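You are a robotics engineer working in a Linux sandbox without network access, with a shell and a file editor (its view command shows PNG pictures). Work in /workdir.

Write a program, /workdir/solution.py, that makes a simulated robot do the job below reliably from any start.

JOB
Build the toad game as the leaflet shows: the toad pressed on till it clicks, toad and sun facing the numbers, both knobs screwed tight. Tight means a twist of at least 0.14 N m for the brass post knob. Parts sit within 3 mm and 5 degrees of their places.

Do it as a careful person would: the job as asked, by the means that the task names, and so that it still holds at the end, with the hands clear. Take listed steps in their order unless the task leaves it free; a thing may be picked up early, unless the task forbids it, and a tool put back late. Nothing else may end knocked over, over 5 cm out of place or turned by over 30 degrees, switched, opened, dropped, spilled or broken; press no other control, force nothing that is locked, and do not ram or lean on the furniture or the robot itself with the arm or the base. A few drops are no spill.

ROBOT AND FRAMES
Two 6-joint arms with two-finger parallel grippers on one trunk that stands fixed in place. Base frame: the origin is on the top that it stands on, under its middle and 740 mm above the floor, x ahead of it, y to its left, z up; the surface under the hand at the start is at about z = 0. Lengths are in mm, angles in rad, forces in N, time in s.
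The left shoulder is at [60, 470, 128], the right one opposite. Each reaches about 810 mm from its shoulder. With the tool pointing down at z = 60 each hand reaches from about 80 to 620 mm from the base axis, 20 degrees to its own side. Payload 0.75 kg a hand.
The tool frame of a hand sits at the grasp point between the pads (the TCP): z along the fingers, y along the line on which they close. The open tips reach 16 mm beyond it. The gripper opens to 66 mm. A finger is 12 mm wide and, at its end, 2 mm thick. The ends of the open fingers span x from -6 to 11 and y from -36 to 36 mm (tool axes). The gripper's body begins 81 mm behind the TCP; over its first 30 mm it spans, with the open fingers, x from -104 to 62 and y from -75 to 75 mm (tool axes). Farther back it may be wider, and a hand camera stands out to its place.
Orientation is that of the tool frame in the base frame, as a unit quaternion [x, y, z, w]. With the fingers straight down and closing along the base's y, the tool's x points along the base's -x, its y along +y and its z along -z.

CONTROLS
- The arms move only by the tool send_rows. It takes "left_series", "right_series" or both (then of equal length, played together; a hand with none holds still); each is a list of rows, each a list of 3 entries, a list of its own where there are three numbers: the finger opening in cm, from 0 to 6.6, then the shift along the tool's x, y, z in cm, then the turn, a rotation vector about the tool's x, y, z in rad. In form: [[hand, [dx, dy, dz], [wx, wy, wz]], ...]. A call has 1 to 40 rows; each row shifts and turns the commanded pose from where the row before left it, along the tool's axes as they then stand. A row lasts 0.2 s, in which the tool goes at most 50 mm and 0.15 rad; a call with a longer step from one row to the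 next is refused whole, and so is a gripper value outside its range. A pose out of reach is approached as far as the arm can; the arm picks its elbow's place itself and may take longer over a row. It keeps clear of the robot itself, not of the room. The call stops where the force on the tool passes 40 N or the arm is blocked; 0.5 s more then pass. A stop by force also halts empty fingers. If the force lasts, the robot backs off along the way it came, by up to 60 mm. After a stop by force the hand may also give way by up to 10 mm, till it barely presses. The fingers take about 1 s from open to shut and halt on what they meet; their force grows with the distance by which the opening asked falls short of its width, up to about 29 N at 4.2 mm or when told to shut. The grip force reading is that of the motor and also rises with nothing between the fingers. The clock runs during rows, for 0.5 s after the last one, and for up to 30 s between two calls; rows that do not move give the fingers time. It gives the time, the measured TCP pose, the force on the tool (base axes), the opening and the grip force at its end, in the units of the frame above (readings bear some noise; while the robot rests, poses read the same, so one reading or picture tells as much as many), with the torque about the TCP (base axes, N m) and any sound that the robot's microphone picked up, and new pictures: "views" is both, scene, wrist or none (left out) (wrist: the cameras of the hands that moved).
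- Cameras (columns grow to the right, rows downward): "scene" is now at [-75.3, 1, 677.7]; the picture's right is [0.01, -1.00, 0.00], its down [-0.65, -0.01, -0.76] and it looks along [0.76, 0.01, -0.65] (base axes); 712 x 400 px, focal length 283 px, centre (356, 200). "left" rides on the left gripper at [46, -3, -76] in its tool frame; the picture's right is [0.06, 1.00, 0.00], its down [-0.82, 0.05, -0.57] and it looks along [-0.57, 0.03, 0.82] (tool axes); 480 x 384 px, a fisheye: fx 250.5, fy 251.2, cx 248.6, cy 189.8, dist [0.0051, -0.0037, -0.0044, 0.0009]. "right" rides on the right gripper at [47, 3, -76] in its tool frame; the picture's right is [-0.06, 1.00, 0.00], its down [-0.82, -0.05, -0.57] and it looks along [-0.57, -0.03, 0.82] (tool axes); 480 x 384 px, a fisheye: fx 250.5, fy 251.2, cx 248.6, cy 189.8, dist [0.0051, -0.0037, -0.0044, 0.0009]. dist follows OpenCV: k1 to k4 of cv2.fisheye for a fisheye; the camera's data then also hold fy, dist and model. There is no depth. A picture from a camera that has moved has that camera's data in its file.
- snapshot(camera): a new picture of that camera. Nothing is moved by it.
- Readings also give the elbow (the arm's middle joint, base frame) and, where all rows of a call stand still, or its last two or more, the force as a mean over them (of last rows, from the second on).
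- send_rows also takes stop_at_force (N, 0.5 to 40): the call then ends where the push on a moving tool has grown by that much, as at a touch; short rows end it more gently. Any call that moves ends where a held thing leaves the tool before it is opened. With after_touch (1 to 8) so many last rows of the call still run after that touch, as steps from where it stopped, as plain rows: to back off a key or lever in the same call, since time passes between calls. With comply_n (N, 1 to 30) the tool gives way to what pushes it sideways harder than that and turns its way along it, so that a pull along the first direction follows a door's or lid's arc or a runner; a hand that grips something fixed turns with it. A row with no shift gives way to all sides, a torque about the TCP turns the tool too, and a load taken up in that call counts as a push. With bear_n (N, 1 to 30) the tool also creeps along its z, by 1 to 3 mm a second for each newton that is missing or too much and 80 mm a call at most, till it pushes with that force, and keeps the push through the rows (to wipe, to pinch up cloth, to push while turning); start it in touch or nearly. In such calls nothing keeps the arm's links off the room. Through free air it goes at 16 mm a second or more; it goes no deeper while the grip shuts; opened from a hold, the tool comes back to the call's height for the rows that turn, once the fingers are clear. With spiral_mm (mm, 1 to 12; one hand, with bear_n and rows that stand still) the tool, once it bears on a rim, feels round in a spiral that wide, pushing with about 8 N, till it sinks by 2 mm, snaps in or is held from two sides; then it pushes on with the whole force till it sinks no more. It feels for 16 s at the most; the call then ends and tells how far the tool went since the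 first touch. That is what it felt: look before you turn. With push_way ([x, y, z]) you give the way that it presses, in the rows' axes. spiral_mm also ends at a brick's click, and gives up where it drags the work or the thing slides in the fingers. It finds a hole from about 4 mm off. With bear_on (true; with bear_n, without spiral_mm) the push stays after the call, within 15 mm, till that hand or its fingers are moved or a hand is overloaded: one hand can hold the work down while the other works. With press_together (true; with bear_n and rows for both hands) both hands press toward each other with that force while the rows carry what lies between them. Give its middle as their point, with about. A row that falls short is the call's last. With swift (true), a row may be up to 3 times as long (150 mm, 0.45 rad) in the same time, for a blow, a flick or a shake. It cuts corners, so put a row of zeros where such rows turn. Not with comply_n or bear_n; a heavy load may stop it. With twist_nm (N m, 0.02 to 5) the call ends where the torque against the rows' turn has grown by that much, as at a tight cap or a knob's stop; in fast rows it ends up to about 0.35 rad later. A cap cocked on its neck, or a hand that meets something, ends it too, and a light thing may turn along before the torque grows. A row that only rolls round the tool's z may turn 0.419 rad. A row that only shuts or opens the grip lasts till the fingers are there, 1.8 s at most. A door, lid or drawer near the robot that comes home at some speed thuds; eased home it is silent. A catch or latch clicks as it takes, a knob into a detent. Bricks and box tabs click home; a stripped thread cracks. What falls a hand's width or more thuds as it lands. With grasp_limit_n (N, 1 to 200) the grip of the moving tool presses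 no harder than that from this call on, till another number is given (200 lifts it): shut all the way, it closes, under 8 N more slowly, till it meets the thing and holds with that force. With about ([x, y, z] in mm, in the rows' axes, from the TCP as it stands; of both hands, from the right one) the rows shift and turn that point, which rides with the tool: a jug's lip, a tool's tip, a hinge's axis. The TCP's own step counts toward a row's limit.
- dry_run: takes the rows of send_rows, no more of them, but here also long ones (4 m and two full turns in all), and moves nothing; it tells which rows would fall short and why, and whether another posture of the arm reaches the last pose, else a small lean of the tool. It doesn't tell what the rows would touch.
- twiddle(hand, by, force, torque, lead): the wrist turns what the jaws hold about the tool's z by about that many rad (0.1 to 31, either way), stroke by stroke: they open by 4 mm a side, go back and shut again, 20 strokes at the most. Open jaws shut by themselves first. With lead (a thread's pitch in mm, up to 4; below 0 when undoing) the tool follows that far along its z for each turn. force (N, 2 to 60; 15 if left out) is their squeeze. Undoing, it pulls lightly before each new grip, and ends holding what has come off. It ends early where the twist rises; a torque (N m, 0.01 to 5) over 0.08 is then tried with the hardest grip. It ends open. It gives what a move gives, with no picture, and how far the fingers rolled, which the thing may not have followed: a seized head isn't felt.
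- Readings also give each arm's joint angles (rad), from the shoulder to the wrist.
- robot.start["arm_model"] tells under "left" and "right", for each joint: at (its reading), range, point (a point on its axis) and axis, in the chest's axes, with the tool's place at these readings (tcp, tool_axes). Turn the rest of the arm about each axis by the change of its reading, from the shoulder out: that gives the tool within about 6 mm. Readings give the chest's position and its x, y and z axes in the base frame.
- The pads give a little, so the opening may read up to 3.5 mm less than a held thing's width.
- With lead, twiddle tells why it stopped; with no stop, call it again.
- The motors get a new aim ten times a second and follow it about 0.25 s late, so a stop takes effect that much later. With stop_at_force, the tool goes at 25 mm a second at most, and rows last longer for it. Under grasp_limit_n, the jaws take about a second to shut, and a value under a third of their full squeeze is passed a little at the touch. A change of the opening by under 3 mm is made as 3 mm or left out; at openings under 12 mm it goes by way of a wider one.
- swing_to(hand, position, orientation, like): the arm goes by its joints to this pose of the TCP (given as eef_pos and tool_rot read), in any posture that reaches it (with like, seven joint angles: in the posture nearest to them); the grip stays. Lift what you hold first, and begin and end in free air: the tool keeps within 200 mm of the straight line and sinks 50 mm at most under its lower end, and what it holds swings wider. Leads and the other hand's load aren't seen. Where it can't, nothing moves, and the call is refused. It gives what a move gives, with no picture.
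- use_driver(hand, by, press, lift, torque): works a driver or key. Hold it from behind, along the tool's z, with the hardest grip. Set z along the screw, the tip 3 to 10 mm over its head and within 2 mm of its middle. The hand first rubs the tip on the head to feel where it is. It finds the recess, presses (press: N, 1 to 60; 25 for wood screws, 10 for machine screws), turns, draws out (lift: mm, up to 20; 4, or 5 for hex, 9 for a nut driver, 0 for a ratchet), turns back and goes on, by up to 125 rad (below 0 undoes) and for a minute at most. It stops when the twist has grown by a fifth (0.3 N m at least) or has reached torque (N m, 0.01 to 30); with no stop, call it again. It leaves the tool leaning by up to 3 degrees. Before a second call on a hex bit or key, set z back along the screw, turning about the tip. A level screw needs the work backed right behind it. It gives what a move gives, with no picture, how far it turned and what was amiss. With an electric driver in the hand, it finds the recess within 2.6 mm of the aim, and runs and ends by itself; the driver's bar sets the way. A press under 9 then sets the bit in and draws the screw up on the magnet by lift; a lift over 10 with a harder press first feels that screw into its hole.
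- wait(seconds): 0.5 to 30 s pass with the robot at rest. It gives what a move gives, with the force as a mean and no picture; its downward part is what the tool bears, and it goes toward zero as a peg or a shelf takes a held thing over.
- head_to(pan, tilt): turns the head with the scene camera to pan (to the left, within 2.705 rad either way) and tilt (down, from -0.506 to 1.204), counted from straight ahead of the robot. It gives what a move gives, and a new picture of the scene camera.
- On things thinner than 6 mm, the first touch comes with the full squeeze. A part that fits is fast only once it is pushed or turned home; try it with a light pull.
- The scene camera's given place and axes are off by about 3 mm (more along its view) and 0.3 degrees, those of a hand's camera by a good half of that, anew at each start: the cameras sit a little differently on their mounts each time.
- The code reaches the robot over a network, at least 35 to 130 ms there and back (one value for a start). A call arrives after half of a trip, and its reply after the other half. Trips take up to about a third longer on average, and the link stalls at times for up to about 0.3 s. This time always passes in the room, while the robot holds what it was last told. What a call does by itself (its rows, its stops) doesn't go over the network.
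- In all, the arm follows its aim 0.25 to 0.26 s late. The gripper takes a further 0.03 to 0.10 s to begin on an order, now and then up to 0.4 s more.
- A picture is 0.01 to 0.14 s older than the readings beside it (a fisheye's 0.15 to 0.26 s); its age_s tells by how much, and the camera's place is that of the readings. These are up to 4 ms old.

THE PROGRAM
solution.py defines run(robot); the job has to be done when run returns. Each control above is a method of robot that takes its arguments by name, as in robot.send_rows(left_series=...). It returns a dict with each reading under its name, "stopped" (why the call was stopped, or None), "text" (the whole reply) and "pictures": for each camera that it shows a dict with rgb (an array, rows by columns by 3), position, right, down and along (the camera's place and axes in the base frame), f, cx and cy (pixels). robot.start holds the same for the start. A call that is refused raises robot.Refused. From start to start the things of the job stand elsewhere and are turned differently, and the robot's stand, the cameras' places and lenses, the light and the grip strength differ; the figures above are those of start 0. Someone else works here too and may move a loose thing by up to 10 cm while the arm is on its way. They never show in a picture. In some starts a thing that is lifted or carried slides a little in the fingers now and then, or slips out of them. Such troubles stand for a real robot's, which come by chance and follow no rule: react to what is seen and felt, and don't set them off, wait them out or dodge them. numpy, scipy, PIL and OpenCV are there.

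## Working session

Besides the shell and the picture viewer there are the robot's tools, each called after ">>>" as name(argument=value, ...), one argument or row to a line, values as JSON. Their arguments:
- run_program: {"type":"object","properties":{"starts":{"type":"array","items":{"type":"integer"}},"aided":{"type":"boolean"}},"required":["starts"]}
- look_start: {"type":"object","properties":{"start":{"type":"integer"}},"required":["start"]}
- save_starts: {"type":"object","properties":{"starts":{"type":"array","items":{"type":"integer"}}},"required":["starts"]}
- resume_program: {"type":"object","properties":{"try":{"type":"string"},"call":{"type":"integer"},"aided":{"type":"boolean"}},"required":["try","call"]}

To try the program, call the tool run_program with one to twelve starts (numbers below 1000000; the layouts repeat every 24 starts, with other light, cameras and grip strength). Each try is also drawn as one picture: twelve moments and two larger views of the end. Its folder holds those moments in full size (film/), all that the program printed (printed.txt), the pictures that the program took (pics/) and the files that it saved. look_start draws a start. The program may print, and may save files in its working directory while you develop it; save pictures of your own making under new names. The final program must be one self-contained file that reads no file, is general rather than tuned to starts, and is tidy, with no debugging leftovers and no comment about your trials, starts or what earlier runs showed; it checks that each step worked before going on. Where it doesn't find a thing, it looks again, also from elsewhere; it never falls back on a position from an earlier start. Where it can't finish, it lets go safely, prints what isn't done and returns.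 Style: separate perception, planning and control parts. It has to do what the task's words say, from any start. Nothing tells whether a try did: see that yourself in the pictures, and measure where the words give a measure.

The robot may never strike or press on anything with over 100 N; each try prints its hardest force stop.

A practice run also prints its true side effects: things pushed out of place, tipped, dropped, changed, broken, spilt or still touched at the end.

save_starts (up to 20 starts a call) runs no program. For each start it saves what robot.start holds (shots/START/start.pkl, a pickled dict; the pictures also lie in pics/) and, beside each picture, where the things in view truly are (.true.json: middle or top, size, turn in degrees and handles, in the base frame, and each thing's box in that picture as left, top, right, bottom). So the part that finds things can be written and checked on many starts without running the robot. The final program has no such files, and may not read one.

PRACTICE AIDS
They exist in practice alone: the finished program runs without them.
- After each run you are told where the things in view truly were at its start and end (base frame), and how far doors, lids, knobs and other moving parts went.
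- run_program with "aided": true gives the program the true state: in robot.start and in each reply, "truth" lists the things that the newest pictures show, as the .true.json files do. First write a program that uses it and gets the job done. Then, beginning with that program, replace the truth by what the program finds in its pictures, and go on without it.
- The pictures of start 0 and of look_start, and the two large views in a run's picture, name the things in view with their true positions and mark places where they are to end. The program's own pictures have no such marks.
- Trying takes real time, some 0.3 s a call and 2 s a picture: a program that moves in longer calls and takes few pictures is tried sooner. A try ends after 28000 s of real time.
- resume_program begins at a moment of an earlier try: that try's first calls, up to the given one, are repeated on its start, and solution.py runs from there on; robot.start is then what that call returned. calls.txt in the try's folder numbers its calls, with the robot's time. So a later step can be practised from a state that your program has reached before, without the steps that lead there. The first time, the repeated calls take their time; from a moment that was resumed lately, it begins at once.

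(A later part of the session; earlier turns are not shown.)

```bash
cd /workdir; sed -n 270,520p src/i_skills.py
```

```text
            station.set_fingers([arm], max(grasp.gape, min(arm.opening + 8, OPEN)))
            self.let_go(arm)
            raise self.miss(thing, "was not gripped")
        aside = (arm.T @ shift(y=apply(inv(arm.T) @ thing.T @ grasp.pose, PAD)[1]))[:3, 3] - arm.T[:3, 3]
        thing.put(moved(thing.T, -aside))
        thing.pass_to(Grip(arm), FAST)
        thing.carrier.square_up(thing)
        arm.load = thing

    def lift(self, arm):
        """Raises a hand straight up, till what it holds is clear of everything."""
        self.glide_to(arm, moved(arm.T, self.planner.rise(arm) * EZ))
        self.check_sight(arm.load, [self.station.look(arm)])

    def lower(self, thing, T, pace=4.0):
        """Lets a held thing down slowly, to where it may touch."""
        arm = thing.carrier.arm
        thing.carrier.renew()
        if self.station.follow({arm: self.station.line(arm, T)}, pace, free=False, exact=True):
            raise Trouble(f"the {thing.kind} was stopped on its way down")

    def check_room(self, thing, spot):
        """Makes sure that the hand can still bring a thing, as it now sits in the fingers, down on a spot."""
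        if not self.planner.has_room(thing.carrier.arm, spot.tool(thing, 0)):
            raise Trouble(f"the {thing.kind} sits askew in the hand")

    def rest(self, thing, ground):
        """Sets a held thing down."""
        arm = thing.carrier.arm
        self.approach(arm, ground.tool(thing, LIFT), ground.tool(thing, 0))
        self.observe(thing, ground, LIFT, count=1)
        self.check_room(thing, ground)
        self.station.settle(arm, ground.tool(thing, 8), tolerance=1.5, tries=2)
        self.lower(thing, ground.tool(thing, -2.5))
        self.let_go(arm, ground)
        thing.put(moved(ground.T, (thing.middle - apply(ground.T, thing.shape.centre)) * (1, 1, 0)))
        self.scene.set_down(thing)

    def put_away(self, arm):
        """Lets a load down on the bare table, as far as the hand gets, and lets go; how it then lies is not known."""
        thing, spot = arm.load, self.planner.free_spot(arm)
        height = next((height for height in span(0, 60, 3) if self.planner.has_room(arm, spot.tool(thing, height - 6))), 60)
        self.approach(arm, spot.tool(thing, height + LIFT), spot.tool(thing, height))
        self.glide_to(arm, spot.tool(thing, height), pace=6.0)
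        self.scene.forget(thing)
        self.let_go(arm)

    def hand_over(self, thing, T, taker):
        giver = thing.carrier.arm
        self.travel(giver, giver.posture_for(T @ inv(thing.in_hand)))
        self.take(thing, taker)
        self.let_go(giver)

    def observe(self, thing, spot, height, count=2):
        """Views of a held thing over its place: through its own hand's camera, and through the other's from so many sides."""
        arm = thing.carrier.arm
        views = [self.station.look(arm)]
        self.check_sight(thing, views)
        later = [arm.posture_for(spot.tool(thing, 0) @ shift(z=-back)) for back in (0, BACK_OFF)]
        for _ in range(count):
            self.look_at(self.planner.other(arm), thing, apply(spot.T, height * EZ), views, later)
        if not self.check_sight(thing, views):
            raise Trouble(f"the {thing.kind} has shifted in the hand")
        if spot.base is not None and self.scene.evidence(views, spot.base)[0] < 0.45:
            raise Trouble(f"the {spot.base.kind} is not where it was")
        return views

    def watch(self, thing, earlier=()):
        """Looks through both hands' cameras, and fits what shows to these and to earlier views; returns the views that hold."""
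        views = [self.station.look(arm) for arm in self.arms]
        self.scene.refine([*earlier, *views], COARSE_FIT[1:])
        if not thing.held or self.scene.evidence(views, thing)[0] > 0.48:
            return [*earlier, *views]
        if not self.check_sight(thing, views):
            raise Trouble(f"the {thing.kind} has shifted in the hand")
        return views

    def aim(self, thing, spot, height, views, aside):
        """Brings a held thing to a height over its place, as the cameras see it; returns the views so far."""
        for _ in range(4):
            self.check_room(thing, spot)
            self.station.settle(thing.carrier.arm, spot.tool(thing, height, aside), tolerance=0.55, tries=6)
            views = self.watch(thing, views)
            if np.abs(spot.misses(thing)[:, :2] - aside[:2]).max() < 0.9:
                break
        return views

    def pass_lip(self, thing, spot, lip, views):
        """Lowers a held thing past a height at which it may catch; where it does, it is raised and aimed anew."""
        arm = thing.carrier.arm
        for aside in self.ASIDES:
            views = self.aim(thing, spot, lip + 3, views, aside)
            self.lower(thing, spot.tool(thing, lip - 7, aside))
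            views = self.watch(thing)
            if spot.misses(thing)[:, 2].max() < lip - 3.5:
                return views
            self.glide_to(arm, spot.tool(thing, lip + 6), pace=8.0)
        raise Trouble(f"the {thing.kind} does not go in")

    def insert(self, thing, spot, lips):
        """Brings a held thing into its place, past the heights at which it may catch."""
        arm = thing.carrier.arm
        self.approach(arm, spot.tool(thing, lips[0] + 15), spot.tool(thing, 0))
        self.station.settle(arm, spot.tool(thing, lips[0] + 15), tolerance=1.5, tries=3)
        views = self.observe(thing, spot, lips[0] + 5)
        for lip in lips:
            views = self.pass_lip(thing, spot, lip, views)
        self.lower(thing, spot.tool(thing, 3.0 if thing.kind == "knob" else -2.5), pace=6.0)
        if spot.misses(thing)[:, 2].max() > 11:
            raise Trouble(f"the {thing.kind} stuck on its way in")

    def check_seat(self, thing, spot):
        """Looks whether a part that was let go sits in its place; it is then taken as built in."""
        views = self.watch(thing)
        self.scene.locate(thing, views, np.array([thing.T, spot.T]), LEANING, keep=2)
        if not self.check_sight(thing, views):
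            raise self.miss(thing, "is not where it was let go")
        if not spot.seats(thing):
            raise Trouble(f"the {thing.kind} does not sit in its place")
        thing.pin(Spot(spot.base, thing.T) if thing.kind == "wheel" else spot)

    def fetch(self, thing, step, place, bearer=None):
        """Gets a part, by whatever legs that takes, into a hand that can put it into a place, or into a bearer's; returns the spot."""
        base, last_way = self.scene.one(step.base), None
        for _ in range(12):
            route = Router(self.planner, thing, base.T @ place, step.lips[0]).route(last_way)
            if route.cost == math.inf:
                if thing.held:
                    self.put_away(thing.carrier.arm)
                raise Trouble(f"there is no way to bring the {thing.kind} to its place")
            if not thing.held:
                self.take(thing, route.hold)
                self.lift(route.hold.arm)
                continue
            if route.way == "fit" or route.way == "rest" and route.hold.arm is bearer:
                return Spot(base, route.target)
            if route.way == "rest":
                self.rest(thing, Spot(self.scene.ground(route.target[None, :3, 3])[1][0], route.target))
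            else:
                self.hand_over(thing, route.target, route.taker)
            last_way = route.way
        raise Trouble(f"the {thing.kind} did not get into a hand that can fit it")


class Fastener(Skills):
    """Presses the toad on and screws the knobs down."""
    KNOB_GAPE, KNOB_GRIP_Z, THREAD_Z, TIGHT_NM = 38.0, 20.5, 6.0, 0.21

    def clicked(self):
        return any(word in self.station.sounds for word in ("snap", "click"))

    def press_toad(self, toad):
        """Presses on the toad's back with the fingertips till it clicks."""
        station = self.station
        arm, tool = self.planner.press_post(toad)
        station.set_fingers([arm], 24)
        self.approach(arm, toad.T @ shift(z=30) @ tool, toad.T @ tool)
        self.scene.refine([station.look(arm)], COARSE_FIT)
        station.settle(arm, toad.T @ tool, tolerance=1.0, tries=4)
        station.bear(arm, 30)
        for depth in (26, 34, 42):
            if not self.clicked():
                station.relax(arm)
                station.follow({arm: station.line(arm, moved(arm.T, -depth * EZ))}, 3.0, free=False)
        station.relax(arm)
        station.set_fingers([arm], 40)
        self.glide_to(arm, moved(arm.T, 35 * EZ))
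        if not self.clicked():
            raise Trouble("the toad did not click")

    @staticmethod
    def thread(knob, spot, height):
        """Takes a knob as standing on its stud, at a height."""
        knob.pass_to(spot.base, THREADED)
        knob.put(spot.T @ shift(z=height))

    def start_knob(self, knob, spot):
        """Gives a knob, which is held on its stud, a first turn about the stud, and opens the hand."""
        arm = knob.carrier.arm
        angles = np.linspace(0, min(self.planner.roll_room(arm, knob, self.KNOB_GAPE)[1], 1.6), 12)
        axis = inv(arm.T) @ spot.T
        self.station.play({arm: arm.commanded @ axis @ turn(EZ, -angles[1:]) @ inv(axis)}, twist_nm=0.12)
        arm.load = None
        self.thread(knob, spot, self.THREAD_Z)
        self.station.relax(arm)
        self.station.set_fingers([arm], self.KNOB_GAPE)

    def tighten(self, arm):
        """Turns on in small steps; returns whether the twist rose to that of a tight knob, and stayed there."""
        self.station.relax(arm)
        readings = 0
        for _ in range(10):
            self.station.roll(arm, 0.03, 0.03)
            readings = readings + 1 if arm.twist > self.TIGHT_NM else 0
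            if readings == 2:
                return True
        return False

    def stroke(self, arm, knob, spot, gently):
        """Turns the open hand back, grips a knob anew and turns it on; returns whether it became tight."""
        station = self.station
        station.roll(arm, -self.planner.roll_room(arm, knob, self.KNOB_GAPE)[0], 0.41)
        views = [station.look(arm)]
        self.scene.refine(views, COARSE_FIT)
        if self.scene.evidence(views, knob)[0] < 0.4:
            self.scene.forget(knob)
            raise Trouble("the knob is not on its stud")
        height, down = spot.misses(knob)[0, 2], turn(EY, math.pi)
        station.settle(arm, knob.T @ flat(0, 0, yaw_of(inv(knob.T) @ arm.T @ down), self.KNOB_GRIP_Z) @ down, tolerance=1.2, tries=2)
        station.set_fingers([arm], 0)
        if not 20 < arm.opening < 30:
            raise Trouble("the knob was not gripped")
        station.relax(arm)
        if height > self.THREAD_Z - 0.5:
            station.play({arm: [arm.commanded @ shift(z=3)]})
        room = self.planner.roll_room(arm, knob, self.KNOB_GAPE)[1] - 0.3
        stopped = station.roll(arm, *((0.4, 0.04) if gently else (room, 0.3 if height > 3 else 0.15)), twist_nm=0.12)
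        tight = bool(stopped) and self.tighten(arm)
        station.relax(arm)
        station.set_fingers([arm], self.KNOB_GAPE)
        return tight and height < 2.8

    def screw(self, knob, spot):
        """Screws a knob that stands on its stud down, till it has proved tight in two grips running."""
        arm = self.arms[int(spot.T[1, 3] < self.scene.one("cabinet").T[1, 3])]
        self.park(self.planner.other(arm))
        if norm(apply(inv(knob.T), arm.T[:3, 3]) - self.KNOB_GRIP_Z * EZ) > 15:
            tools = combos(knob.T, shift(z=self.KNOB_GRIP_Z + BACK_OFF), turns(EZ, 30), turn(EY, math.pi))
            tool = tools[np.nanargmin(np.abs(arm.linkage.joints(tools)[:, 5]))]
            self.station.set_fingers([arm], self.KNOB_GAPE)
            self.travel(arm, arm.posture_for(tool))
            self.scene.refine([self.station.look(arm)], COARSE_FIT)
            self.glide_to(arm, tool @ shift(z=BACK_OFF - 6))
        tight = False
        for _ in range(14):
            was_tight, tight = tight, self.stroke(arm, knob, spot, gently=tight)
            if was_tight and tight:
                knob.pin(spot)
                return self.let_go(arm)
        raise Trouble("the knob did not become tight")
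```

```bash
cd /workdir; cat src/e_kinematics.py src/g_routes.py
```

```text
# =============================================================================
# PLANNING: kinematics, clearance and paths
# =============================================================================
def balls_along(start, end, radius):
    count = math.ceil(norm(np.subtract(end, start)) / (1.1 * radius)) + 1
    return [(*centre, radius) for centre in np.linspace(start, end, count)]


UPPER_BALLS = np.array(balls_along((0, 0, 70), (0, 0, 260), 25) + balls_along((10, 0, 295), UPPER_ARM, 38))
FOREARM_BALLS = np.array(balls_along((0, 0, 30), (0, 0, 60), 38) + balls_along((0, 0, 90), (0, 0, 180), 25)
                         + balls_along((0, 0, 210), (0, 0, 300), 38))
BODY_BALLS = np.array(balls_along((0, 0, -170), (0, 0, -130), 38) + balls_along((3, -52, -97), (3, 52, -97), 29)
                      + [(-78, 0, -126, 34), (-48, 0, -126, 22), (50, 0, -79, 17), (32, 0, -82, 13)])
FINGER_BALLS = np.array([(x, 0.1 * (14 - z) + radius, z, radius) for z, xs, radius in (
    (14, (-2.5, 1.2, 4.8, 8.5), 1.8), (10, (-3.5, 0.7, 4.8, 9), 2.0), (5, (-3.5, 0.7, 4.8, 9), 2.5), (-1, (-4.5, 2.2, 9), 3.4),
    (-8, (-5.5, 2, 9.5), 4.4), (-16, (-7.5, 1.2, 10), 5.6), (-26, (-9.5, 0.5, 10.5), 7.0), (-38, (-12, 0, 12), 8.7),
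    (-52, (-15, 1, 17), 10.5), (-68, (-9, 9), 11.5)) for x in xs])


def finger_balls(opening):
    return np.vstack([(FINGER_BALLS + (0, opening / 2, 0, 0)) * (1, side, 1, 1) for side in SIGNS])


@functools.cache
def shape_balls(shape):
    """Points of a shape's skin and edges, far enough apart to be few."""
    points = np.vstack([shape.corners, shape.point, shape.skin])
    _, first = np.unique(np.round(points / max(7.0, shape.radius / 7)), axis=0, return_index=True)
    return np.c_[points[first], np.zeros(len(first))]


class Figure:
    """An arm as balls: links and body with a safety margin, fingers at an opening, and what they hold."""
    LINK_MARGIN, BODY_MARGIN = 8.0, 3.0

    def __init__(self, linkage, opening, load=None, grip=None):
        self.linkage = linkage
        hand = [BODY_BALLS + (0, 0, 0, self.BODY_MARGIN), finger_balls(opening)]
        if load is not None:
            balls = shape_balls(load)
            hand.append(np.c_[apply(grip, balls[:, :3]), balls[:, 3]])
        margin = (0, 0, 0, self.LINK_MARGIN)
        self.groups = {1: UPPER_BALLS + margin, 2: FOREARM_BALLS + margin, 6: np.vstack(hand)}
        self.radii = np.concatenate([balls[:, 3] for balls in self.groups.values()])

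    def centres(self, q):
        frames = self.linkage.frames(q)
        return np.concatenate([apply(frames[k], balls[:, :3]) for k, balls in self.groups.items()], axis=-2)


class Obstacles:
    """The table, shapes at poses as their boxes, and balls."""
    FAR = 40.0

    def __init__(self, placed, balls=None):
        self.groups = [(inv(T), shape, inv(shape.box_poses)) for shape, T in placed]
        self.balls = balls

    def gaps(self, centres, radii, table=0.0):
        """The free space round each ball, told up to FAR; the table is taken to be at a height."""
        points, radii = centres.reshape(-1, 3), np.broadcast_to(radii, centres.shape[:-1]).ravel()
        gaps = np.minimum(points[:, 2] - table - radii, self.FAR)
        for back, shape, box_backs in self.groups:
            local = apply(back, points)
            outside = np.maximum(np.maximum(shape.low - local, local - shape.high), 0)
            near = np.flatnonzero(np.linalg.norm(outside, axis=1) - radii < gaps)
            if len(near):
                beyond = np.abs(apply(box_backs, local[near])) - shape.box_halves[:, None]
                distance = np.linalg.norm(np.maximum(beyond, 0), axis=2) + np.minimum(beyond.max(2), 0)
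                gaps[near] = np.minimum(gaps[near], distance.min(0) - radii[near])
        if self.balls is not None:
            gaps = np.minimum(gaps, (cdist(points, self.balls[:, :3]) - self.balls[:, 3]).min(1) - radii)
        return gaps.reshape(centres.shape[:-1])

    def floor(self, points):
        """The height of the highest surface over or under each point."""
        heights = np.zeros(len(points))
        for back, shape, _ in self.groups:
            tops, down = apply(back, np.c_[points[:, :2], np.full(len(points), 400.0)]), -back[None, :3, 2]
            for solid in shape.solids:
                near = np.flatnonzero(np.linalg.norm(np.cross(tops - solid.centre, down), axis=1) < solid.radius)
                enter, leave = solid.crossing(tops[near], down)
                local, met = tops[near] + enter[:, None] * down, enter < leave
                for x, y, radius, _, _ in shape.holes:
                    met &= np.hypot(local[:, 0] - x, local[:, 1] - y) > radius
                heights[near[met]] = np.maximum(heights[near[met]], 400 - enter[met])
        return heights

    def clearance(self, figure, qs):
        """The least free space round the figure in each posture; -inf for one that is nan or has the wrist over the shoulder."""
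        qs = np.atleast_2d(qs)
        least = np.full(len(qs), -np.inf)
        valid = np.flatnonzero(np.isfinite(qs).all(1) & (Linkage.outreach(qs) > 70))
        for k in range(0, len(valid), 64):
            batch = valid[k:k + 64]
            least[batch] = self.gaps(figure.centres(qs[batch]), figure.radii).min(1)
        return least


def joint_distance(a, b):
    """About how far the arm's farthest point travels between two postures."""
    return np.linalg.norm((a - b) * JOINT_WEIGHT, axis=-1)


def joint_line(a, b, spacing=10.0):
    return np.linspace(a, b, math.ceil(joint_distance(a, b) / spacing) + 2)


def plan_path(figure, obstacles, start, goal, margin=16.0, rounds=400):
    """Postures from start to goal between which straight joint moves are free; None if none are found.

    The margin fades in from what the two ends have themselves.
    """
    at_start, at_goal = np.minimum(obstacles.clearance(figure, np.array([start, goal])) - 1.0, margin)

    def free(a, b):
        line = joint_line(a, b)
        needed = np.minimum(margin, np.minimum(at_start + 0.12 * joint_distance(line, start), at_goal + 0.12 * joint_distance(line, goal)))
        return all(np.all(obstacles.clearance(figure, line[k::step]) >= needed[k::step]) for k, step in ((2, 4), (0, 4), (1, 2)))

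    def raised(q):
        postures = figure.linkage.joints(np.array([moved(figure.linkage.tool(q), h * EZ) for h in (40, 80, 130)]))
        return [p for p in (*postures, q - (0, 0.12, 0, 0, 0, 0), q - (0, 0.3, 0, 0, 0, 0)) if np.isfinite(p).all()]

    if free(start, goal):
        return [start, goal]
    random = np.random.default_rng(0)
    trees = [[[start]], [[goal]]]
    seeds = [q for pair in itertools.zip_longest(raised(start), raised(goal)) for q in pair if q is not None]
    for k in range(rounds):
        spread = np.array([0.3, 0.25, 0.3, 0.4, 0.3, 0.5]) * (1 + k / 100)
        sample = start + random.random() * (goal - start) + spread * random.normal(size=6) - (0, 0.25, 0, 0, 0, 0)
        sample = seeds[k] if k < len(seeds) else np.clip(sample, JOINT_LOW, JOINT_HIGH)
        if obstacles.clearance(figure, sample)[0] < min(margin, max(at_start, at_goal)):
            continue
        branches = []
        for tree in trees:
            nearest = sorted(tree, key=lambda branch: joint_distance(branch[-1], sample))[:2]
            branches.append(next((branch + [sample] for branch in nearest if free(branch[-1], sample)), None))
            tree += [branches[-1]] if branches[-1] else []
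        if all(branches):
            path, k = branches[0] + branches[1][-2::-1], 0
            while k < len(path) - 2:
                if free(path[k], path[k + 2]):
                    del path[k + 1]
                else:
                    k += 1
            return path
    return None
Grasp = collections.namedtuple("Grasp", "pose width gape cost")
Hold = collections.namedtuple("Hold", "arm grasp cost")
Route = collections.namedtuple("Route", "cost hold way target taker", defaults=[None])


def pinches(places, yaws_deg, tilts_deg):
    """Tool poses that pinch from above at places: the line of closing is y turned by a yaw, and the hand leans about it."""
    return combos(places, turn(EZ, np.multiply(yaws_deg, DEG)), turn(EY, math.pi + np.multiply(tilts_deg, DEG)), shift(*-PAD))


def board_pinches(shape):
    """Pinches on a board's faces, along its upper and lower edge, and across it for when it lies flat."""
    yaws = (0, 180)[:3 - len(shape.symmetries)]
    reach = shape.high[0] - 17
    for x in np.linspace(-reach, reach, 9):
        top = 200 - shape.hit(np.array([x, 0, 200.0]), -EZ[None])[0]
        yield pinches(shift(x, 0, top - 12), yaws, span(-75, 75, 15)), 6.0, 20.0, abs(x) / 80
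        yield pinches(shift(x, 0, 12), yaws, span(90, 270, 30)), 6.0, 20.0, abs(x) / 80 + 1
        if top < 56 and abs(x) < 1 or top < 41:
            for face in SIGNS:
                lying = shift(x, 4.5 * face, top / 2) @ turn(EX, -face * math.pi / 2)
                yield pinches(lying, yaws, (0, 20, -20)), top, 16.0, abs(x) / 40 + 2


def part_pinches(kind):
    """Families of pinches on a thing: poses, width, spare opening, cost."""
    if kind == "deck":
        for z, cost in ((17.2, 0), (19, 1.5)):
            yield pinches(shift(0, 30, z), (0, 180), span(-30, 30, 7.5)), 14.0, 18.0, cost
    elif kind == "toad":
        for z, cost in ((11.5, 0), (14, 0.3)):
            for skew in (0, 12, -12, 24, -24):
                yield pinches(shift(z=z), (90 + skew, 270 + skew), span(-40, 40, 10)), 45.2, 20.0, cost + abs(skew) / 8
        for skew in (0, 20, -20, 40, -40, 55, -55):
            yield pinches(shift(z=12.5), (90 + skew, 270 + skew), span(-60, 60, 15)), 45.2, 20.0, 2.5 + abs(skew) / 12
        for place, width, cost in (((0, 7, 22.5), 45.6, 4), ((0, -15, 47), 31.2, 8)):
            yield pinches(shift(*place), (90, 270), span(-60, 60, 15)), width, 18.0, cost
    elif kind == "wheel":
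        for z, roll, cost in ((11, 0, 0), (13, 0, 0.5), (15, 0, 1.5), (14, 12, 2.5), (14, -12, 2.5)):
            yield pinches(shift(z=z) @ turn(EX, roll * DEG), 0, span(-40, 40, 10)), 21.6, 18.0, cost
        yield pinches(shift(z=WHEEL_HUB_Z) @ turn(EX, math.pi / 4) @ shift(z=11), (0, 180), span(-20, 20, 10)), 2.8, 13.0, 2
        yield pinches(combos(shift(28.5, 0, WHEEL_HUB_Z), turns(EX, 15, -45, 30), shift(z=2)), (0, 180), span(-60, 60, 20)), 4.4, 10.0, 5
    elif kind == "knob":
        for z, spare, cost in ((9.5, 16, 0), (11.5, 16, 0.5), (13.5, 9, 3), (15, 9, 6)):
            yield pinches(shift(z=z), 0, span(-50, 50, 10)) @ shift(PAD[0]), 25.4, spare, cost
        yield pinches(shift(z=5), 0, span(60, 300, 30)), 25.4, 16.0, 2
        yield pinches(shift(z=9.3) @ turn(EX, math.pi / 2), (0, 180), (0, 30, -30)), 18.7, 16.0, 3
    elif kind == "bridge":
        yield pinches(shift(z=33), 0, span(-50, 50, 10)), 11.8, 18.0, 0
        for roll in (15, -15, 28, -28, 40, -40):
            yield pinches(shift(z=33) @ turn(EX, roll * DEG), 0, span(-30, 30, 15)), 12.0, 18.0, (roll / 15) ** 2
        for side, back in itertools.product(SIGNS, (2.5, 5.5)):
            foot = shift(26 * side, 0, 6.4)
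            yield combos(foot, turns(EY, 20), pinches(shift(z=back), 0, 0)), 14.7, 16.0, 1.5 + back / 5
            yield combos(foot, turns(EZ, 45, -45, 45), turns(EX, 15, -150, 150), pinches(shift(z=back), 90, 0)), 14.7, 14.0, 1.5 + back / 5
    else:
        yield from board_pinches(SHAPES[kind])


@functools.cache
def grasps_of(kind):
    """The ways to take a thing, but for its symmetries, in which the open hand gets to it untouched."""
    grasps, shape = [], SHAPES[kind]
    for poses, width, spare, cost in part_pinches(kind):
        gape = min(width + spare, OPEN)
        balls = np.vstack([BODY_BALLS, finger_balls(width + (8 if kind == "toad" else 3))])
        for T in poses:
            if min(np.min(shape.depth(apply(T @ shift(z=-back), balls[:, :3])) - balls[:, 3]) for back in (0, 10, 20)) > -0.5:
                grasps.append(Grasp(T, width, gape, cost))
    return grasps


def strain(postures):
    """How awkward postures are: near the joints' ends, or stretched out."""
    room = np.minimum(postures - JOINT_LOW, JOINT_HIGH - postures)
    return np.sum(np.exp(-room / 0.12), axis=-1) + 3 * np.exp(-room[..., 2] / 0.25)


def awkwardness(kind, grasp):
    """How ill a grasp suits the fitting of an upright thing."""
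    lever, lean = norm(apply(grasp.pose, PAD)[:2]), math.acos(np.clip(-grasp.pose[2, 2], -1, 1))
    if kind == "knob":
        return 0.0 if lean < 7 * DEG and norm(apply(grasp.pose, PAD * EZ)[:2]) < 3 else math.inf
    return lever / 12 * (kind != "deck") + (lean / (25 * DEG)) ** 2


def hindrance(kind, grasp):
    """How ill a grasp suits a further leg; it is worst if a small thing cannot be set down with it."""
    tips = finger_balls(grasp.gape)
    grounded = np.min(apply(grasp.pose, tips[:, :3])[:, 2] - tips[:, 3]) < 0.6 or grasp.pose[2, 2] > -0.4
    return 4 * (1 + grasp.pose[2, 2]) + 12 * (grounded and kind in SMALL)


class Router:
    """Finds the cheapest way of a thing to its goal: in one hand, by way of a resting place, or from hand to hand."""
    REST_COST, HANDOVER_COST, DETOUR_COST = 7.0, 7.0, 14.0

    def __init__(self, planner, thing, goal, depth):
        self.planner, self.thing, self.goal, self.depth = planner, thing, goal, depth
        self.arms, self.obstacles = planner.arms, planner.obstacles(without=[thing])
        self.grasps = list(grasps_of(thing.kind))
        if thing.held:
            width = thing.carrier.width
            self.grasps.append(Grasp(inv(thing.in_hand), width, min(width + 14, OPEN), 0.0))
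        self.poses = np.array([grasp.pose for grasp in self.grasps])
        self.symmetries = np.array(thing.shape.symmetries)
        self.takes = np.array([grasp.cost for grasp in self.grasps], float)
        for failed in thing.failed_grasps:
            unlike = np.linalg.norm((self.symmetries[:, None] @ self.poses - failed) * (20, 20, 20, 1), axis=(2, 3)).min(0)
            self.takes += 5 * np.exp(-(unlike / 8) ** 2)
        self.retakes = np.where(np.arange(len(self.grasps)) < len(grasps_of(thing.kind)), self.takes, np.inf)

    def holds(self, T, rise, checked=True):
        """For the thing at a pose, by arm and grasp: what it costs to be there, and which symmetry does best."""
        tools = combos(T, self.symmetries, self.poses)
        gapes = np.tile([grasp.gape for grasp in self.grasps], len(self.symmetries))
        margins = np.tile(np.where(self.retakes < np.inf, 1.0, -GRAZE), len(self.symmetries))
        costs = np.full((2, len(tools)), np.inf)
        down = np.flatnonzero(tools[:, 2, 2] < -0.4)
        stages = np.array([tools[down], tools[down] @ shift(z=-BACK_OFF), moved(tools[down], rise * EZ)])
        for arm, cost in zip(self.arms, costs):
            postures = arm.linkage.joints(stages)
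            sound = np.abs(postures - postures[0]).max(axis=(0, 2)) < 0.8
            cost[down[sound]] = strain(postures[:, sound]).max(0) + 2 * (1 + tools[down[sound], 2, 2])
            for gape in set(gapes[down[sound]]) if checked else ():
                figure, mine = Figure(arm.linkage, gape), sound & (gapes[down] == gape)
                gaps = self.obstacles.gaps(figure.centres(postures[0, mine]), figure.radii)
                tips = figure.radii < 2.6
                gap = np.minimum(gaps[:, tips].min(1) + 0.5, gaps[:, ~tips].min(1))
                free = gap > margins[down[mine]]
                gap[free] = np.minimum(gap[free], self.obstacles.clearance(figure, postures[1, mine][free]) - 2)
                cost[down[mine]] += np.where(gap > margins[down[mine]], 5 * np.exp(-gap.clip(0) / 2.5), np.inf)
        costs = costs.reshape(2, len(self.symmetries), -1)
        return costs.min(1), costs.argmin(1)

    def hold(self, a, g, symmetry=0, cost=0.0):
        grasp = self.grasps[g]
        return Hold(self.arms[a], grasp._replace(pose=self.symmetries[symmetry] @ grasp.pose), cost)

    def rests(self):
        """Upright poses on flat ground with room all round."""
        shape, xs, ys, cell, poses = self.thing.shape, (290, 660), (-400, 400), 2.5, []
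        if self.thing.kind not in SMALL:
            return []
        grid = grid_poses(xs, ys, cell)[:, :3, 3]
        grid[:, 2] = self.planner.scene.ground(grid)[0]
        heights = self.obstacles.floor(grid).reshape(len(span(*xs, cell)), -1)
        level = (ndimage.morphological_gradient(heights, 2) < 1) & (np.abs(heights - grid[:, 2].reshape(heights.shape)) < 1)
        distances = cell * ndimage.distance_transform_edt(np.pad(level, 1))[1:-1, 1:-1]
        for yaw in np.eye(4)[None] if self.thing.kind == "knob" else turns(EZ, 45, 0, 359 / min(len(shape.symmetries), 2)):
            outline = np.unique(np.round(apply(yaw, shape_balls(shape)[:, :3])[:, :2] / cell).astype(int), axis=0)
            room = np.min([np.roll(distances, -offset, (0, 1)) for offset in outline], axis=0).ravel()
            spots = grid[room > 4][np.argsort((np.abs(grid[:, 1]) + grid[:, 0] - 4 * np.minimum(room, 14))[room > 4])]
            while len(spots):
                poses.append(moved(yaw, spots[0]))
                spots = spots[np.linalg.norm(spots - spots[0], axis=1) > 10 + 0.12 * abs(spots[0, 1]) + 24 * (spots[0, 2] < 30)]
        return poses

    def by_rest(self, starts, ends):
        """By arm and grasp: the cost of going on by way of a resting place, and that place."""
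        def onward(T, checked):
            costs, symmetries = self.holds(T, LIFT, checked)
            return costs + self.REST_COST + np.min(costs + self.retakes + ends), symmetries

        best, places = np.full(ends.shape, np.inf), np.zeros((*ends.shape, 4, 4))
        hopes = [(np.min(starts + onward(T, False)[0]), T) for T in self.rests()]
        for hope, T in sorted(hopes, key=lambda pair: pair[0])[:60]:
            if hope >= np.min(starts + best):
                break
            costs, symmetries = onward(T, True)
            better = costs < best
            best[better], places[better] = costs[better], T @ self.symmetries[symmetries[better]]
        return best, places

    def apart(self, giver, taker):
        """Whether two hands can hold the thing together, and each can back off."""
        def balls(grasp):
            hand = np.vstack([BODY_BALLS, finger_balls(grasp.gape), finger_balls(grasp.width)])
            return apply(grasp.pose, hand[:, :3]), hand[:, 3], grasp.pose[:3, 2]

        (a, radii, way_a), (b, _, way_b) = balls(giver), balls(taker)
        needed = (radii + np.minimum(radii, 7))[:, None] + radii + np.minimum(radii, 7)
        return all(np.all(cdist(a - back_a * way_a, b - back_b * way_b) > needed) for back_a, back_b in ((0, 0), (25, 0), (0, 25)))

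    def meeting(self, giver, taker):
        """The cost and the pose at which the thing best passes from one hold to the other."""
        spins = np.array([pose(R) for R in Rotation.random(500, random_state=0).as_matrix()])
        spots = [shift(x, y, z) for x in (390, 470) for y in (-90, 0, 90) for z in (200, 270)]
        poses = combos(spots, np.vstack([turns(EZ, 10), spins]), shift(*-self.thing.shape.centre))
        costs, postures, figures = np.zeros(len(poses)), [], []
        for hold in (giver, taker):
            tools = poses @ hold.grasp.pose
            q = hold.arm.linkage.joints(np.array([tools, tools @ shift(z=-BACK_OFF)]))
            sound = np.abs(q[0] - q[1]).max(1) < 0.6
            costs += np.where(sound, strain(q).max(0) + 1.5 * (1 + tools[:, 2, 2]) + 0.4 * np.abs(q[0, :, 3]), np.inf)
            postures.append(q)
            figures.append(Figure(hold.arm.linkage, hold.grasp.gape, self.thing.shape, inv(hold.grasp.pose)))
        costs += poses[:, 2, 3] / 200
        for k in np.argsort(costs)[:40]:
            if costs[k] < np.inf and all(self.obstacles.clearance(figure, q[:, k]).min() > 25 for figure, q in zip(figures, postures)):
                a, b = (figure.centres(q[0, k])[:len(UPPER_BALLS) + len(FOREARM_BALLS)] for figure, q in zip(figures, postures))
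                if cdist(a, b).min() > 110:
                    return costs[k] / 2, poses[k]
        return np.inf, None

    def by_handover(self, starts, symmetries, ends):
        pairs = [(starts[a, i] + ends[1 - a, j], a, i, j) for a in (0, 1)
                 for i in np.flatnonzero(starts[a] < np.inf) for j in np.flatnonzero(ends[1 - a] < np.inf)]
        best, tried = Route(np.inf, None, None, None), 0
        for cost, a, i, j in sorted(pairs)[:6000]:
            if cost + self.HANDOVER_COST + 2 > best.cost or tried > 30:
                break
            giver = self.hold(a, i, symmetries[a, i])
            for taker in (self.hold(1 - a, j, k) for k in range(0, len(self.symmetries), len(self.symmetries) // 9 + 1)):
                if self.apart(giver.grasp, taker.grasp):
                    tried += 1
                    extra, T = self.meeting(giver, taker)
                    if cost + self.HANDOVER_COST + extra < best.cost:
                        best = Route(cost + self.HANDOVER_COST + extra, giver, "hand over", T, taker)
        return best

    def route(self, last_way=None):
        """The hold to begin with and what to do with it next: fit the thing, rest it or hand it over; no way has no finite cost."""
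        thing = self.thing
        if thing.held:
            starts, symmetries = np.full((2, len(self.grasps)), np.inf), np.zeros((2, len(self.grasps)), int)
            starts[self.arms.index(thing.carrier.arm), -1] = 0
        else:
            starts, symmetries = self.holds(thing.T, LIFT)
            starts += self.takes
        ends, turned = self.holds(self.goal, self.depth + 15)
        ends += [awkwardness(thing.kind, grasp) for grasp in self.grasps]

        def cheapest(way, costs, targets):
            a, g = np.unravel_index(np.argmin(starts + costs), costs.shape)
            return Route(starts[a, g] + costs[a, g], self.hold(a, g, symmetries[a, g]), way, targets[a, g])

        routes = [cheapest("fit", ends, self.goal @ self.symmetries[turned])]
        if routes[0].cost > starts.min() + ends.min() + self.REST_COST:
            onward = self.DETOUR_COST + np.array([hindrance(thing.kind, grasp) for grasp in self.grasps])
            detours = np.minimum(ends, onward + np.minimum(ends.min(1, keepdims=True), self.DETOUR_COST))
            routes.append(cheapest("rest", *self.by_rest(starts, detours)))
            again = np.minimum(ends, detours + 2 * self.DETOUR_COST * (last_way == "hand over"))
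            routes.append(self.by_handover(starts, symmetries, again + self.retakes))
        return min(routes, key=lambda route: route.cost)
```

```bash
cd /workdir; cat src/b_models.py | sed -n 1,206p
```

```text
# =============================================================================
# MODELS: each thing stands on z = 0 of its own frame; the game's front is -y
# =============================================================================
SIGNS = (1, -1)
HALF_TURN = turn(EZ, math.pi)
FLOOR_Z, LEDGE_Z, WALL_Z, POST_Z, STUD_Z = 10.0, 58.0, 66.0, 106.0, 117.0
TRAY_Z, RIM_Z, DECK_REST_Z, WHEEL_HUB_Z = 5.0, 12.0, 23.0, 10.8
POSTS = [np.array([122.0 * a, 98.0 * b]) for a in SIGNS for b in SIGNS]
RACKS = {"sun board": (122,), "side board": (76, 30), "divider": (-16, -62)}


def cabinet_shape():
    def wood(xs, ys, zs, side=1):
        return box(np.multiply(xs, side), ys, zs, "wood")

    solids = [wood((-100, 100), (-78, 78), (0, FLOOR_Z)), wood((-134, 134), (86.2, 110), (0, WALL_Z)),
              wood((-110.2, 110.2), (78, 86.2), (0, LEDGE_Z)), wood((-110.2, 110.2), (-110, -78), (0, 30)),
              wood((-110.2, 110.2), (-110, -86.2), (LEDGE_Z, WALL_Z))]
    upper = (WALL_Z, POST_Z)
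    for side in SIGNS:
        solids += [wood(*ranges, side) for ranges in (
            ((110.2, 134), (-110, 86.2), (0, WALL_Z)), ((100, 110.2), (-86.2, 78), (0, LEDGE_Z)),
            ((110.2, 118.5), (86.2, 95.6), upper), ((125.5, 134), (86.2, 94), upper),
            ((117, 134), (94, 110), upper), ((110.2, 117), (102.6, 110), upper),
            ((110.2, 118.5), (-94, -86.2), upper), ((125.5, 134), (-94, -86.2), upper), ((110.2, 134), (-110, -94), upper))]
        for rib in ((26, 30.6), (39.6, 44)):
            solids += [wood(rib, (68.4, 78), (FLOOR_Z, 50), side), wood(rib, (-78, -68.4), (FLOOR_Z, 30), side)]
        solids.append(lathe([(2.8, POST_Z), (2.8, STUD_Z - 1.5), (1.8, STUD_Z - 0.5)], "brass", shift(124.6 * side, 101), sides=12))
    return Shape(solids, 2.5)


def deck_shape():
    peg = [(a * half, 30 + b * half, z) for a in SIGNS for b in SIGNS for half, z in ((7, 8), (7, 18.2), (5.7, 19.8))]
    solids = [box((-109, 109), (-85, 85), (0, 8), "green"), Solid(peg, "brass")]
    for side in SIGNS:
        solids += [lathe([(2.9, 8), (2.9, 15.8), (1.9, 17)], "brass", shift(x * side, -45), sides=12) for x in (44, 96)]
        xs = (21.5 * side, 25.5 * side)
        solids.append(box(xs, (-54, -36), (8, 23.2), "brass"))
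        prong = ((3.1, 23.2), (9, 23.2), (9, 33.8), (5.9, 33.8), (3.1, 28.5))
        solids += [Solid([(x, y * half - 45, z) for x in xs for y, z in prong], "brass") for half in SIGNS]
    holes = [(70 * a, 45 * b, 15.8, 0, 8) for a in SIGNS for b in SIGNS] + [(0, -45, 17.7, 0, 8)]
    return Shape(solids, 2.0, holes)


def board_shape(length, heights, colour, dome=None, prints=()):
    """A board as it shows, which is a little less than its size, for its edges are rounded."""
    solids, height = [box((-length / 2, length / 2), (-3, 3), heights, colour), *prints], heights[1]
    for angles in np.linspace(0, math.pi / 2, 13)[np.add.outer((0, 4, 8), range(5))] if dome else ():
        outline = [(side * dome[0] * math.cos(a), height + dome[1] * math.sin(a)) for a in angles for side in SIGNS]
        solids.append(prism(outline, (-3, 3), colour))
    return Shape(solids, 2.0, symmetries=() if prints else [HALF_TURN])


def toad_shape():
    def lump(radii, centre, pitch_deg=0, colour="brass"):
        return ellipsoid(radii, colour, shift(*centre) @ turn(EX, pitch_deg * DEG))

    solids = [lathe([(22.6, 0), (22.6, 15.7)], "brass", sides=32), lump((17.4, 21.6, 13.6), (0, 3.1, 28.9), -34),
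              lump((15.6, 12.7, 5.8), (0, -15, 47.2), -29), lump((14.4, 9.1, 4.8), (0, -19.8, 33.9), 19),
              lump((12, 8.9, 4.9), (0, -17, 41.4), colour="dark")]
    for side in SIGNS:
        solids += [lump((5.9, 12.2, 6.4), (16.9 * side, 7, 19.9)), lump((4.5, 4.5, 10.4), (11.7 * side, -12.8, 22)),
                   lump((4.3, 3.9, 4.2), (9.7 * side, -10.7, 52.2))]
    return Shape(solids, 2.0)


def wheel_shape():
    hub = shift(z=WHEEL_HUB_Z)
    solids = [lathe([(2.2, -31), (2.2, 31)], "chrome", hub @ turn(EY, math.pi / 2), sides=12)]
    solids += [box((-18.9, 18.9), (-13.9, 13.9), (-1.4, 1.4), "yellow", place=hub @ turn(EX, side * math.pi / 4)) for side in SIGNS]
    rolls = combos(hub, turns(EX, 90), inv(hub), turns(EZ, 180))
    return Shape(solids, 1.5, symmetries=rolls[1:], marks=[(24 * side, 0, WHEEL_HUB_Z) for side in SIGNS])


def bridge_shape():
    solids = [lathe([(7.35, 0), (7.35, 12.8)], "chrome", shift(26 * side), sides=16) for side in SIGNS]
    angles = np.linspace(0, math.pi, 17)
    for a, b in zip(angles, angles[1:]):
        outline = [((27.6 + k) * math.cos(t), 12.1 + (22.9 + k) * math.sin(t)) for t in (a, b) for k in (-1.6, 1.6)]
        solids.append(prism(outline, (-5.9, 5.9), "chrome"))
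    return Shape(solids, 1.5, symmetries=[HALF_TURN])


def knob_shape():
    dome = [(12.6 * math.cos(a), 12.1 + 6.6 * math.sin(a)) for a in np.linspace(0, 1.35, 5)]
    solids = [lathe([(12.9, 2.5), (12.9, 12.1)], "brass"), lathe(dome, "brass"), lathe([(9.4, 0), (9.4, 2.5)], "brass")]
    return Shape(solids, 1.5, symmetries=turns(EZ, 15)[1:], marks=[(0, 0, 0), (0, 0, 9)])


def tray_shape(extras):
    def outline(inset):
        return [(a * 116 + (14 - inset) * math.cos(t), b * 136 + (14 - inset) * math.sin(t))
                for k, (a, b) in enumerate(((1, 1), (-1, 1), (-1, -1), (1, -1))) for t in (k + np.linspace(0, 1, 3)) * math.pi / 2]

    outer, inner = outline(0), outline(3)
    solids = [Solid([(x, y, z) for x, y in inner for z in (0, TRAY_Z)], "grey", edges=False)]
    for k in range(len(outer)):
        solids.append(Solid([(*rim[j], z) for rim in (outer, inner) for j in (k - 1, k) for z in (0, RIM_Z)], "grey"))
    return Shape(solids + extras, 4.0)


def leaflet_shape():
    panel = shift(0, -92, 2) @ turn(EX, -29.6 * DEG)
    solids = [box((-210, 210), (-96, 96), (0, 1.5), "paper"), box((-210, 210), (-1, 1), (0, 302), "paper", place=panel)]
    for side in SIGNS:
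        strut = [(126 * side + t, y, z) for t in SIGNS for y, z in ((-88, 1.5), (84, 1.5), (28, 208))]
        solids.append(Solid(apply(inv(panel), strut), "paper", panel))
    return Shape(solids, 6.0)


def finger_solids(opening):
    """Both fingers in the tool frame."""
    def inner(z):
        return 0.089 * (16 - z)

    ends = ((-1.6, 16, 1.85), (8.3, 16, 1.85), (22.8, -56, 26.5), (-26, -56, 16))
    blade = [(x, inner(z) + t, z) for x, z, thickness in ends for t in (0, thickness)]
    lobe = [(17.5 + x, inner(z - 51) + t, z - 51) for x, z in ring(9.3, 12) for t in (0, 18)]
    root = [(x, y, z) for x in (-19, 18) for z in (-80, -58) for y in (inner(z), 25)]
    return [Solid(np.add(corners, (0, opening / 2, 0)) * (1, side, 1), "dark", edges=corners is blade)
            for corners in (blade, lobe, root) for side in SIGNS]


@functools.cache
def hand_shape(opening):
    body = [((-22, 28), (-72, 72), (-112, -80)), ((-30, 24), (-30, 30), (-225, -112)), ((-104, -30), (-23, 23), (-148, -104))]
    return Shape(finger_solids(opening) + [box(*ranges, "dark", edges=False) for ranges in body], 3.0)


SUN = lathe([(18.5, 3), (18.5, 3.05)], "yellow", shift(z=57.5) @ turn(EX, math.pi / 2))
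LUGS = [box((54 * a, 66 * a), (y + 3.6 * b, y + 9.6 * b), (TRAY_Z, 19), "pale")
        for ys in RACKS.values() for y in ys for a in SIGNS for b in SIGNS]
BARS = [box((30 * side, 40 * side), (-25, 125), (TRAY_Z, DECK_REST_Z), "pale") for side in SIGNS]
SHAPES = {
    "cabinet": cabinet_shape(), "deck": deck_shape(), "toad": toad_shape(), "wheel": wheel_shape(),
    "bridge": bridge_shape(), "knob": knob_shape(), "leaflet": leaflet_shape(),
    "divider": board_shape(153.6, (0.6, 46), "pale"), "side board": board_shape(185, (1.5, 39.2), "red", (50, 14)),
    "sun board": board_shape(232, (0.7, 39.6), "cream", (72, 66), [SUN]),
    "board tray": tray_shape(LUGS), "deck tray": tray_shape(BARS),
}
SHAPES["full board tray"] = tray_shape([Solid(solid.corners, solid.colour, shift(0, y, TRAY_Z)) for kind, ys in RACKS.items()
                                        for y in ys for solid in SHAPES[kind].solids if solid is not SUN])

# The leaflet's steps in their order: the part, what it goes on, its places there, and the heights over them at which it may catch.
Step = collections.namedtuple("Step", "kind base places lips")
STEPS = [
    Step("divider", "cabinet", [flat(35 * side, 0, math.pi / 2, FLOOR_Z) for side in SIGNS], (48, 40, 20)),
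    Step("deck", "cabinet", [shift(z=LEDGE_Z)], (48, 8)),
    Step("toad", "deck", [shift(0, 30, 8)], (12,)),
    Step("wheel", "deck", [shift(0, -45, 14.8)], (19,)),
    Step("bridge", "deck", [shift(70 * side, -45, 8) for side in SIGNS], (9,)),
    Step("sun board", "cabinet", [shift(0, 99.1, WALL_Z)], (40,)),
    Step("side board", "cabinet", [flat(122 * side, 0, math.pi / 2, WALL_Z) for side in SIGNS], (40,)),
    Step("knob", "cabinet", [shift(124.6 * side, 101, POST_Z) for side in SIGNS], (12,)),
]

UPPER_ARM_SHAPE = Shape([box((-24, 24), (-24, 24), (0, 300), "dark", edges=False), box((-30, 90), (-42, 42), (265, 335), "dark", edges=False)], 30)
FOREARM_SHAPE = Shape([box((-half, half), (-half, half), zs, "dark", edges=False) for half, zs in ((38, (0, 80)), (24, (80, 190)), (38, (190, 330)))], 30)
OPEN, PAD = 66.0, np.array([3.0, 0.0, 8.0])
UPPER_ARM, FOREARM, HAND = (60.0, 0.0, 300.0), 300.0, 199.7
JOINT_AXES = (EZ, EY, EY, EZ, EY, EZ)
JOINT_LOW = np.array([-2.9, -1.7, 0.6, -2.9, 0.2, -2.92])
JOINT_HIGH = np.array([2.9, 1.15, 2.95, 2.9, 2.1, 2.92])
JOINT_WEIGHT = np.array([550.0, 500.0, 400.0, 200.0, 220.0, 110.0])


class Linkage:
    """The kinematics of one arm; all methods take stacks of joint vectors or poses too."""

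    def __init__(self, shoulder):
        self.shoulder = np.asarray(shoulder, float)
        mirror = -np.sign(shoulder[1])
        self.signs = np.array([mirror, 1, 1, mirror, 1, mirror])
        self.lengths = [pose(position=p) for p in (shoulder, 0 * EZ, UPPER_ARM, FOREARM * EZ, 0 * EZ, 0 * EZ)]

    def frames(self, q):
        T, frames = np.eye(4), []
        for k, axis in enumerate(JOINT_AXES):
            T = T @ self.lengths[k] @ turn(axis, self.signs[k] * q[..., k])
            frames.append(T)
        return frames + [T @ shift(z=HAND)]

    def tool(self, q):
        return self.frames(q)[-1]

    @staticmethod
    def outreach(q):
        """How far the wrist stands out from the shoulder's upright axis."""
        return UPPER_ARM[0] * np.cos(q[..., 1]) + UPPER_ARM[2] * np.sin(q[..., 1]) + FOREARM * np.sin(q[..., 1] + q[..., 2])

    def joints(self, T, limited=True):
        """The elbow-up joint angles for tool poses; nan where there are none."""
        R = T[..., :3, :3]
        wrist = T[..., :3, 3] - HAND * R[..., 2] - self.shoulder
        upper, knee = norm(UPPER_ARM), math.atan2(UPPER_ARM[0], UPPER_ARM[2])
        cosine = (np.sum(wrist ** 2, axis=-1) - upper ** 2 - FOREARM ** 2) / (2 * upper * FOREARM)
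        bend = np.arccos(np.clip(cosine, -1, 1))
        heading = np.arctan2(wrist[..., 1], wrist[..., 0])
        lean = (np.arctan2(np.hypot(wrist[..., 0], wrist[..., 1]), wrist[..., 2])
                - np.arctan2(FOREARM * np.sin(bend), upper + FOREARM * np.cos(bend)))
        M = (turn(EY, -lean - bend) @ turn(EZ, -heading))[..., :3, :3] @ R
        q = self.signs * np.stack([heading, lean - knee, bend + knee, np.arctan2(M[..., 1, 2], M[..., 0, 2]),
                                   np.arccos(np.clip(M[..., 2, 2], -1, 1)), np.arctan2(M[..., 2, 1], -M[..., 2, 0])], axis=-1)
        if limited:
            q[np.any((q < JOINT_LOW) | (q > JOINT_HIGH), axis=-1)] = np.nan
        return q
```

```bash
cd /workdir; cat tools/lg.sh; cat tools/x_full.py; cat tools/dev.py; ls runs | tail -20
```

```text
#!/bin/bash
# usage: lg.sh RUN from to
cut -c1-${4:-210} /workdir/runs/$1/log.txt | grep -v "CHECKP" | awk -F'[][ ]' -v a=$2 -v b=$3 '($2>=a && $2<=b)'
verbose(); Job.ATTEMPTS=6
@guarded
def run(robot): finish(fresh(robot))
import sys,pickle,time
from kin import *
np.set_printoptions(suppress=True,precision=2,linewidth=200)
def pose(r,h): return np.array(r[h+'_eef_pos']),Rot.from_quat(r[h+'_tool_rot']).as_matrix()
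def rv(R): return Rot.from_matrix(R).as_rotvec()
def mat(v): return Rot.from_rotvec(v).as_matrix()
class Dev:
    def __init__(s,robot):
        s.r=robot; s.last=robot.start; s.log=[]; s.grip={'left':6.6,'right':6.6}
        s.cmd={h:pose(robot.start,h) for h in SH}
    def note(s,r):
        if 't' in r: s.last=r
        return r
    def swing(s,h,p,R):
        q=ik(h,np.array(p,float),R)
        if q is None: print('no ik',h,np.round(p)); return None
        try: r=s.r.swing_to(hand=h,position=list(map(float,p)),orientation=Rot.from_matrix(R).as_quat().tolist(),like=np.insert(q,2,0).tolist())
        except s.r.Refused as e: print('refused',e); return None
        s.cmd[h]=(np.array(p,float),R)
        return s.note(r)
    def snap(s,c,tag=''):
        r=s.r.snapshot(camera=c); pic=r['pictures'][c]
        s.log.append(dict(cam=c,tag=tag,pic=pic,truth=r.get('truth'),state={k:v for k,v in s.last.items() if k not in('pictures','text','truth')}))
        return pic
    def rows(s,h,rows,**k):
        return s.note(s.r.send_rows(**{h+'_series':rows},**k))
    def save(s): pickle.dump(s.log,open('log.pkl','wb'))
    def view(s,h,cam,tg,tag='',zmin=130,pitch=-0.15,rolls=(0,20,-20,45,-45,70,-70,90,-90,120,-120,150,-150,180),tz=-0.2):
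        for roll in np.radians(rolls):
            p,R=look_pose(h,np.array(cam,float),tg,roll,pitch)
            q=ik(h,p,R,0.08)
            if q is not None and p[2]>zmin and R[2,2]<tz:
                if s.swing(h,p,R): return s.snap(h,tag)
                return None
        print('none',h,cam)
    def goto(s,h,p,R,step=20.,astep=0.1,grip=None,**k):
        p0,R0=s.cmd[h]; p=np.array(p,float)
        if grip is not None: s.grip[h]=grip
        w=rv(R0.T@R); n=int(max(1,np.ceil(np.linalg.norm(p-p0)/step),np.ceil(np.linalg.norm(w)/astep)))
        rows=[[s.grip[h],((R0@mat(w*i/n)).T@(p-p0)/n/10).tolist(),(w/n).tolist()] for i in range(n)]
        for i in range(0,n,40): r=s.rows(h,rows[i:i+40],**k)
        s.cmd[h]=(p,R)
        return r
    def hand(s,h,g,n=1,**k):
        s.grip[h]=g
        return s.rows(h,[[g,[0,0,0],[0,0,0]]]*n,**k)
    def show(s,tag,h):
        r=s.last; p,R=pose(r,h); print(tag,h,p,'err',p-s.cmd[h][0],np.degrees(rv(R@s.cmd[h][1].T)),'F',r[h+'_force'],'w',r[h+'_grip_width'],r[h+'_grip_force'],r['t'],r['stopped'])
051_start154
051_start160
052_start161
052_start162
052_start167
052_start170
052_start173
052_start180
053_start192
053_start195
053_start198
053_start199
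053_start200
053_start203
053_start205
053_start206
053_start207
053_start212
053_start213
053_start214
```

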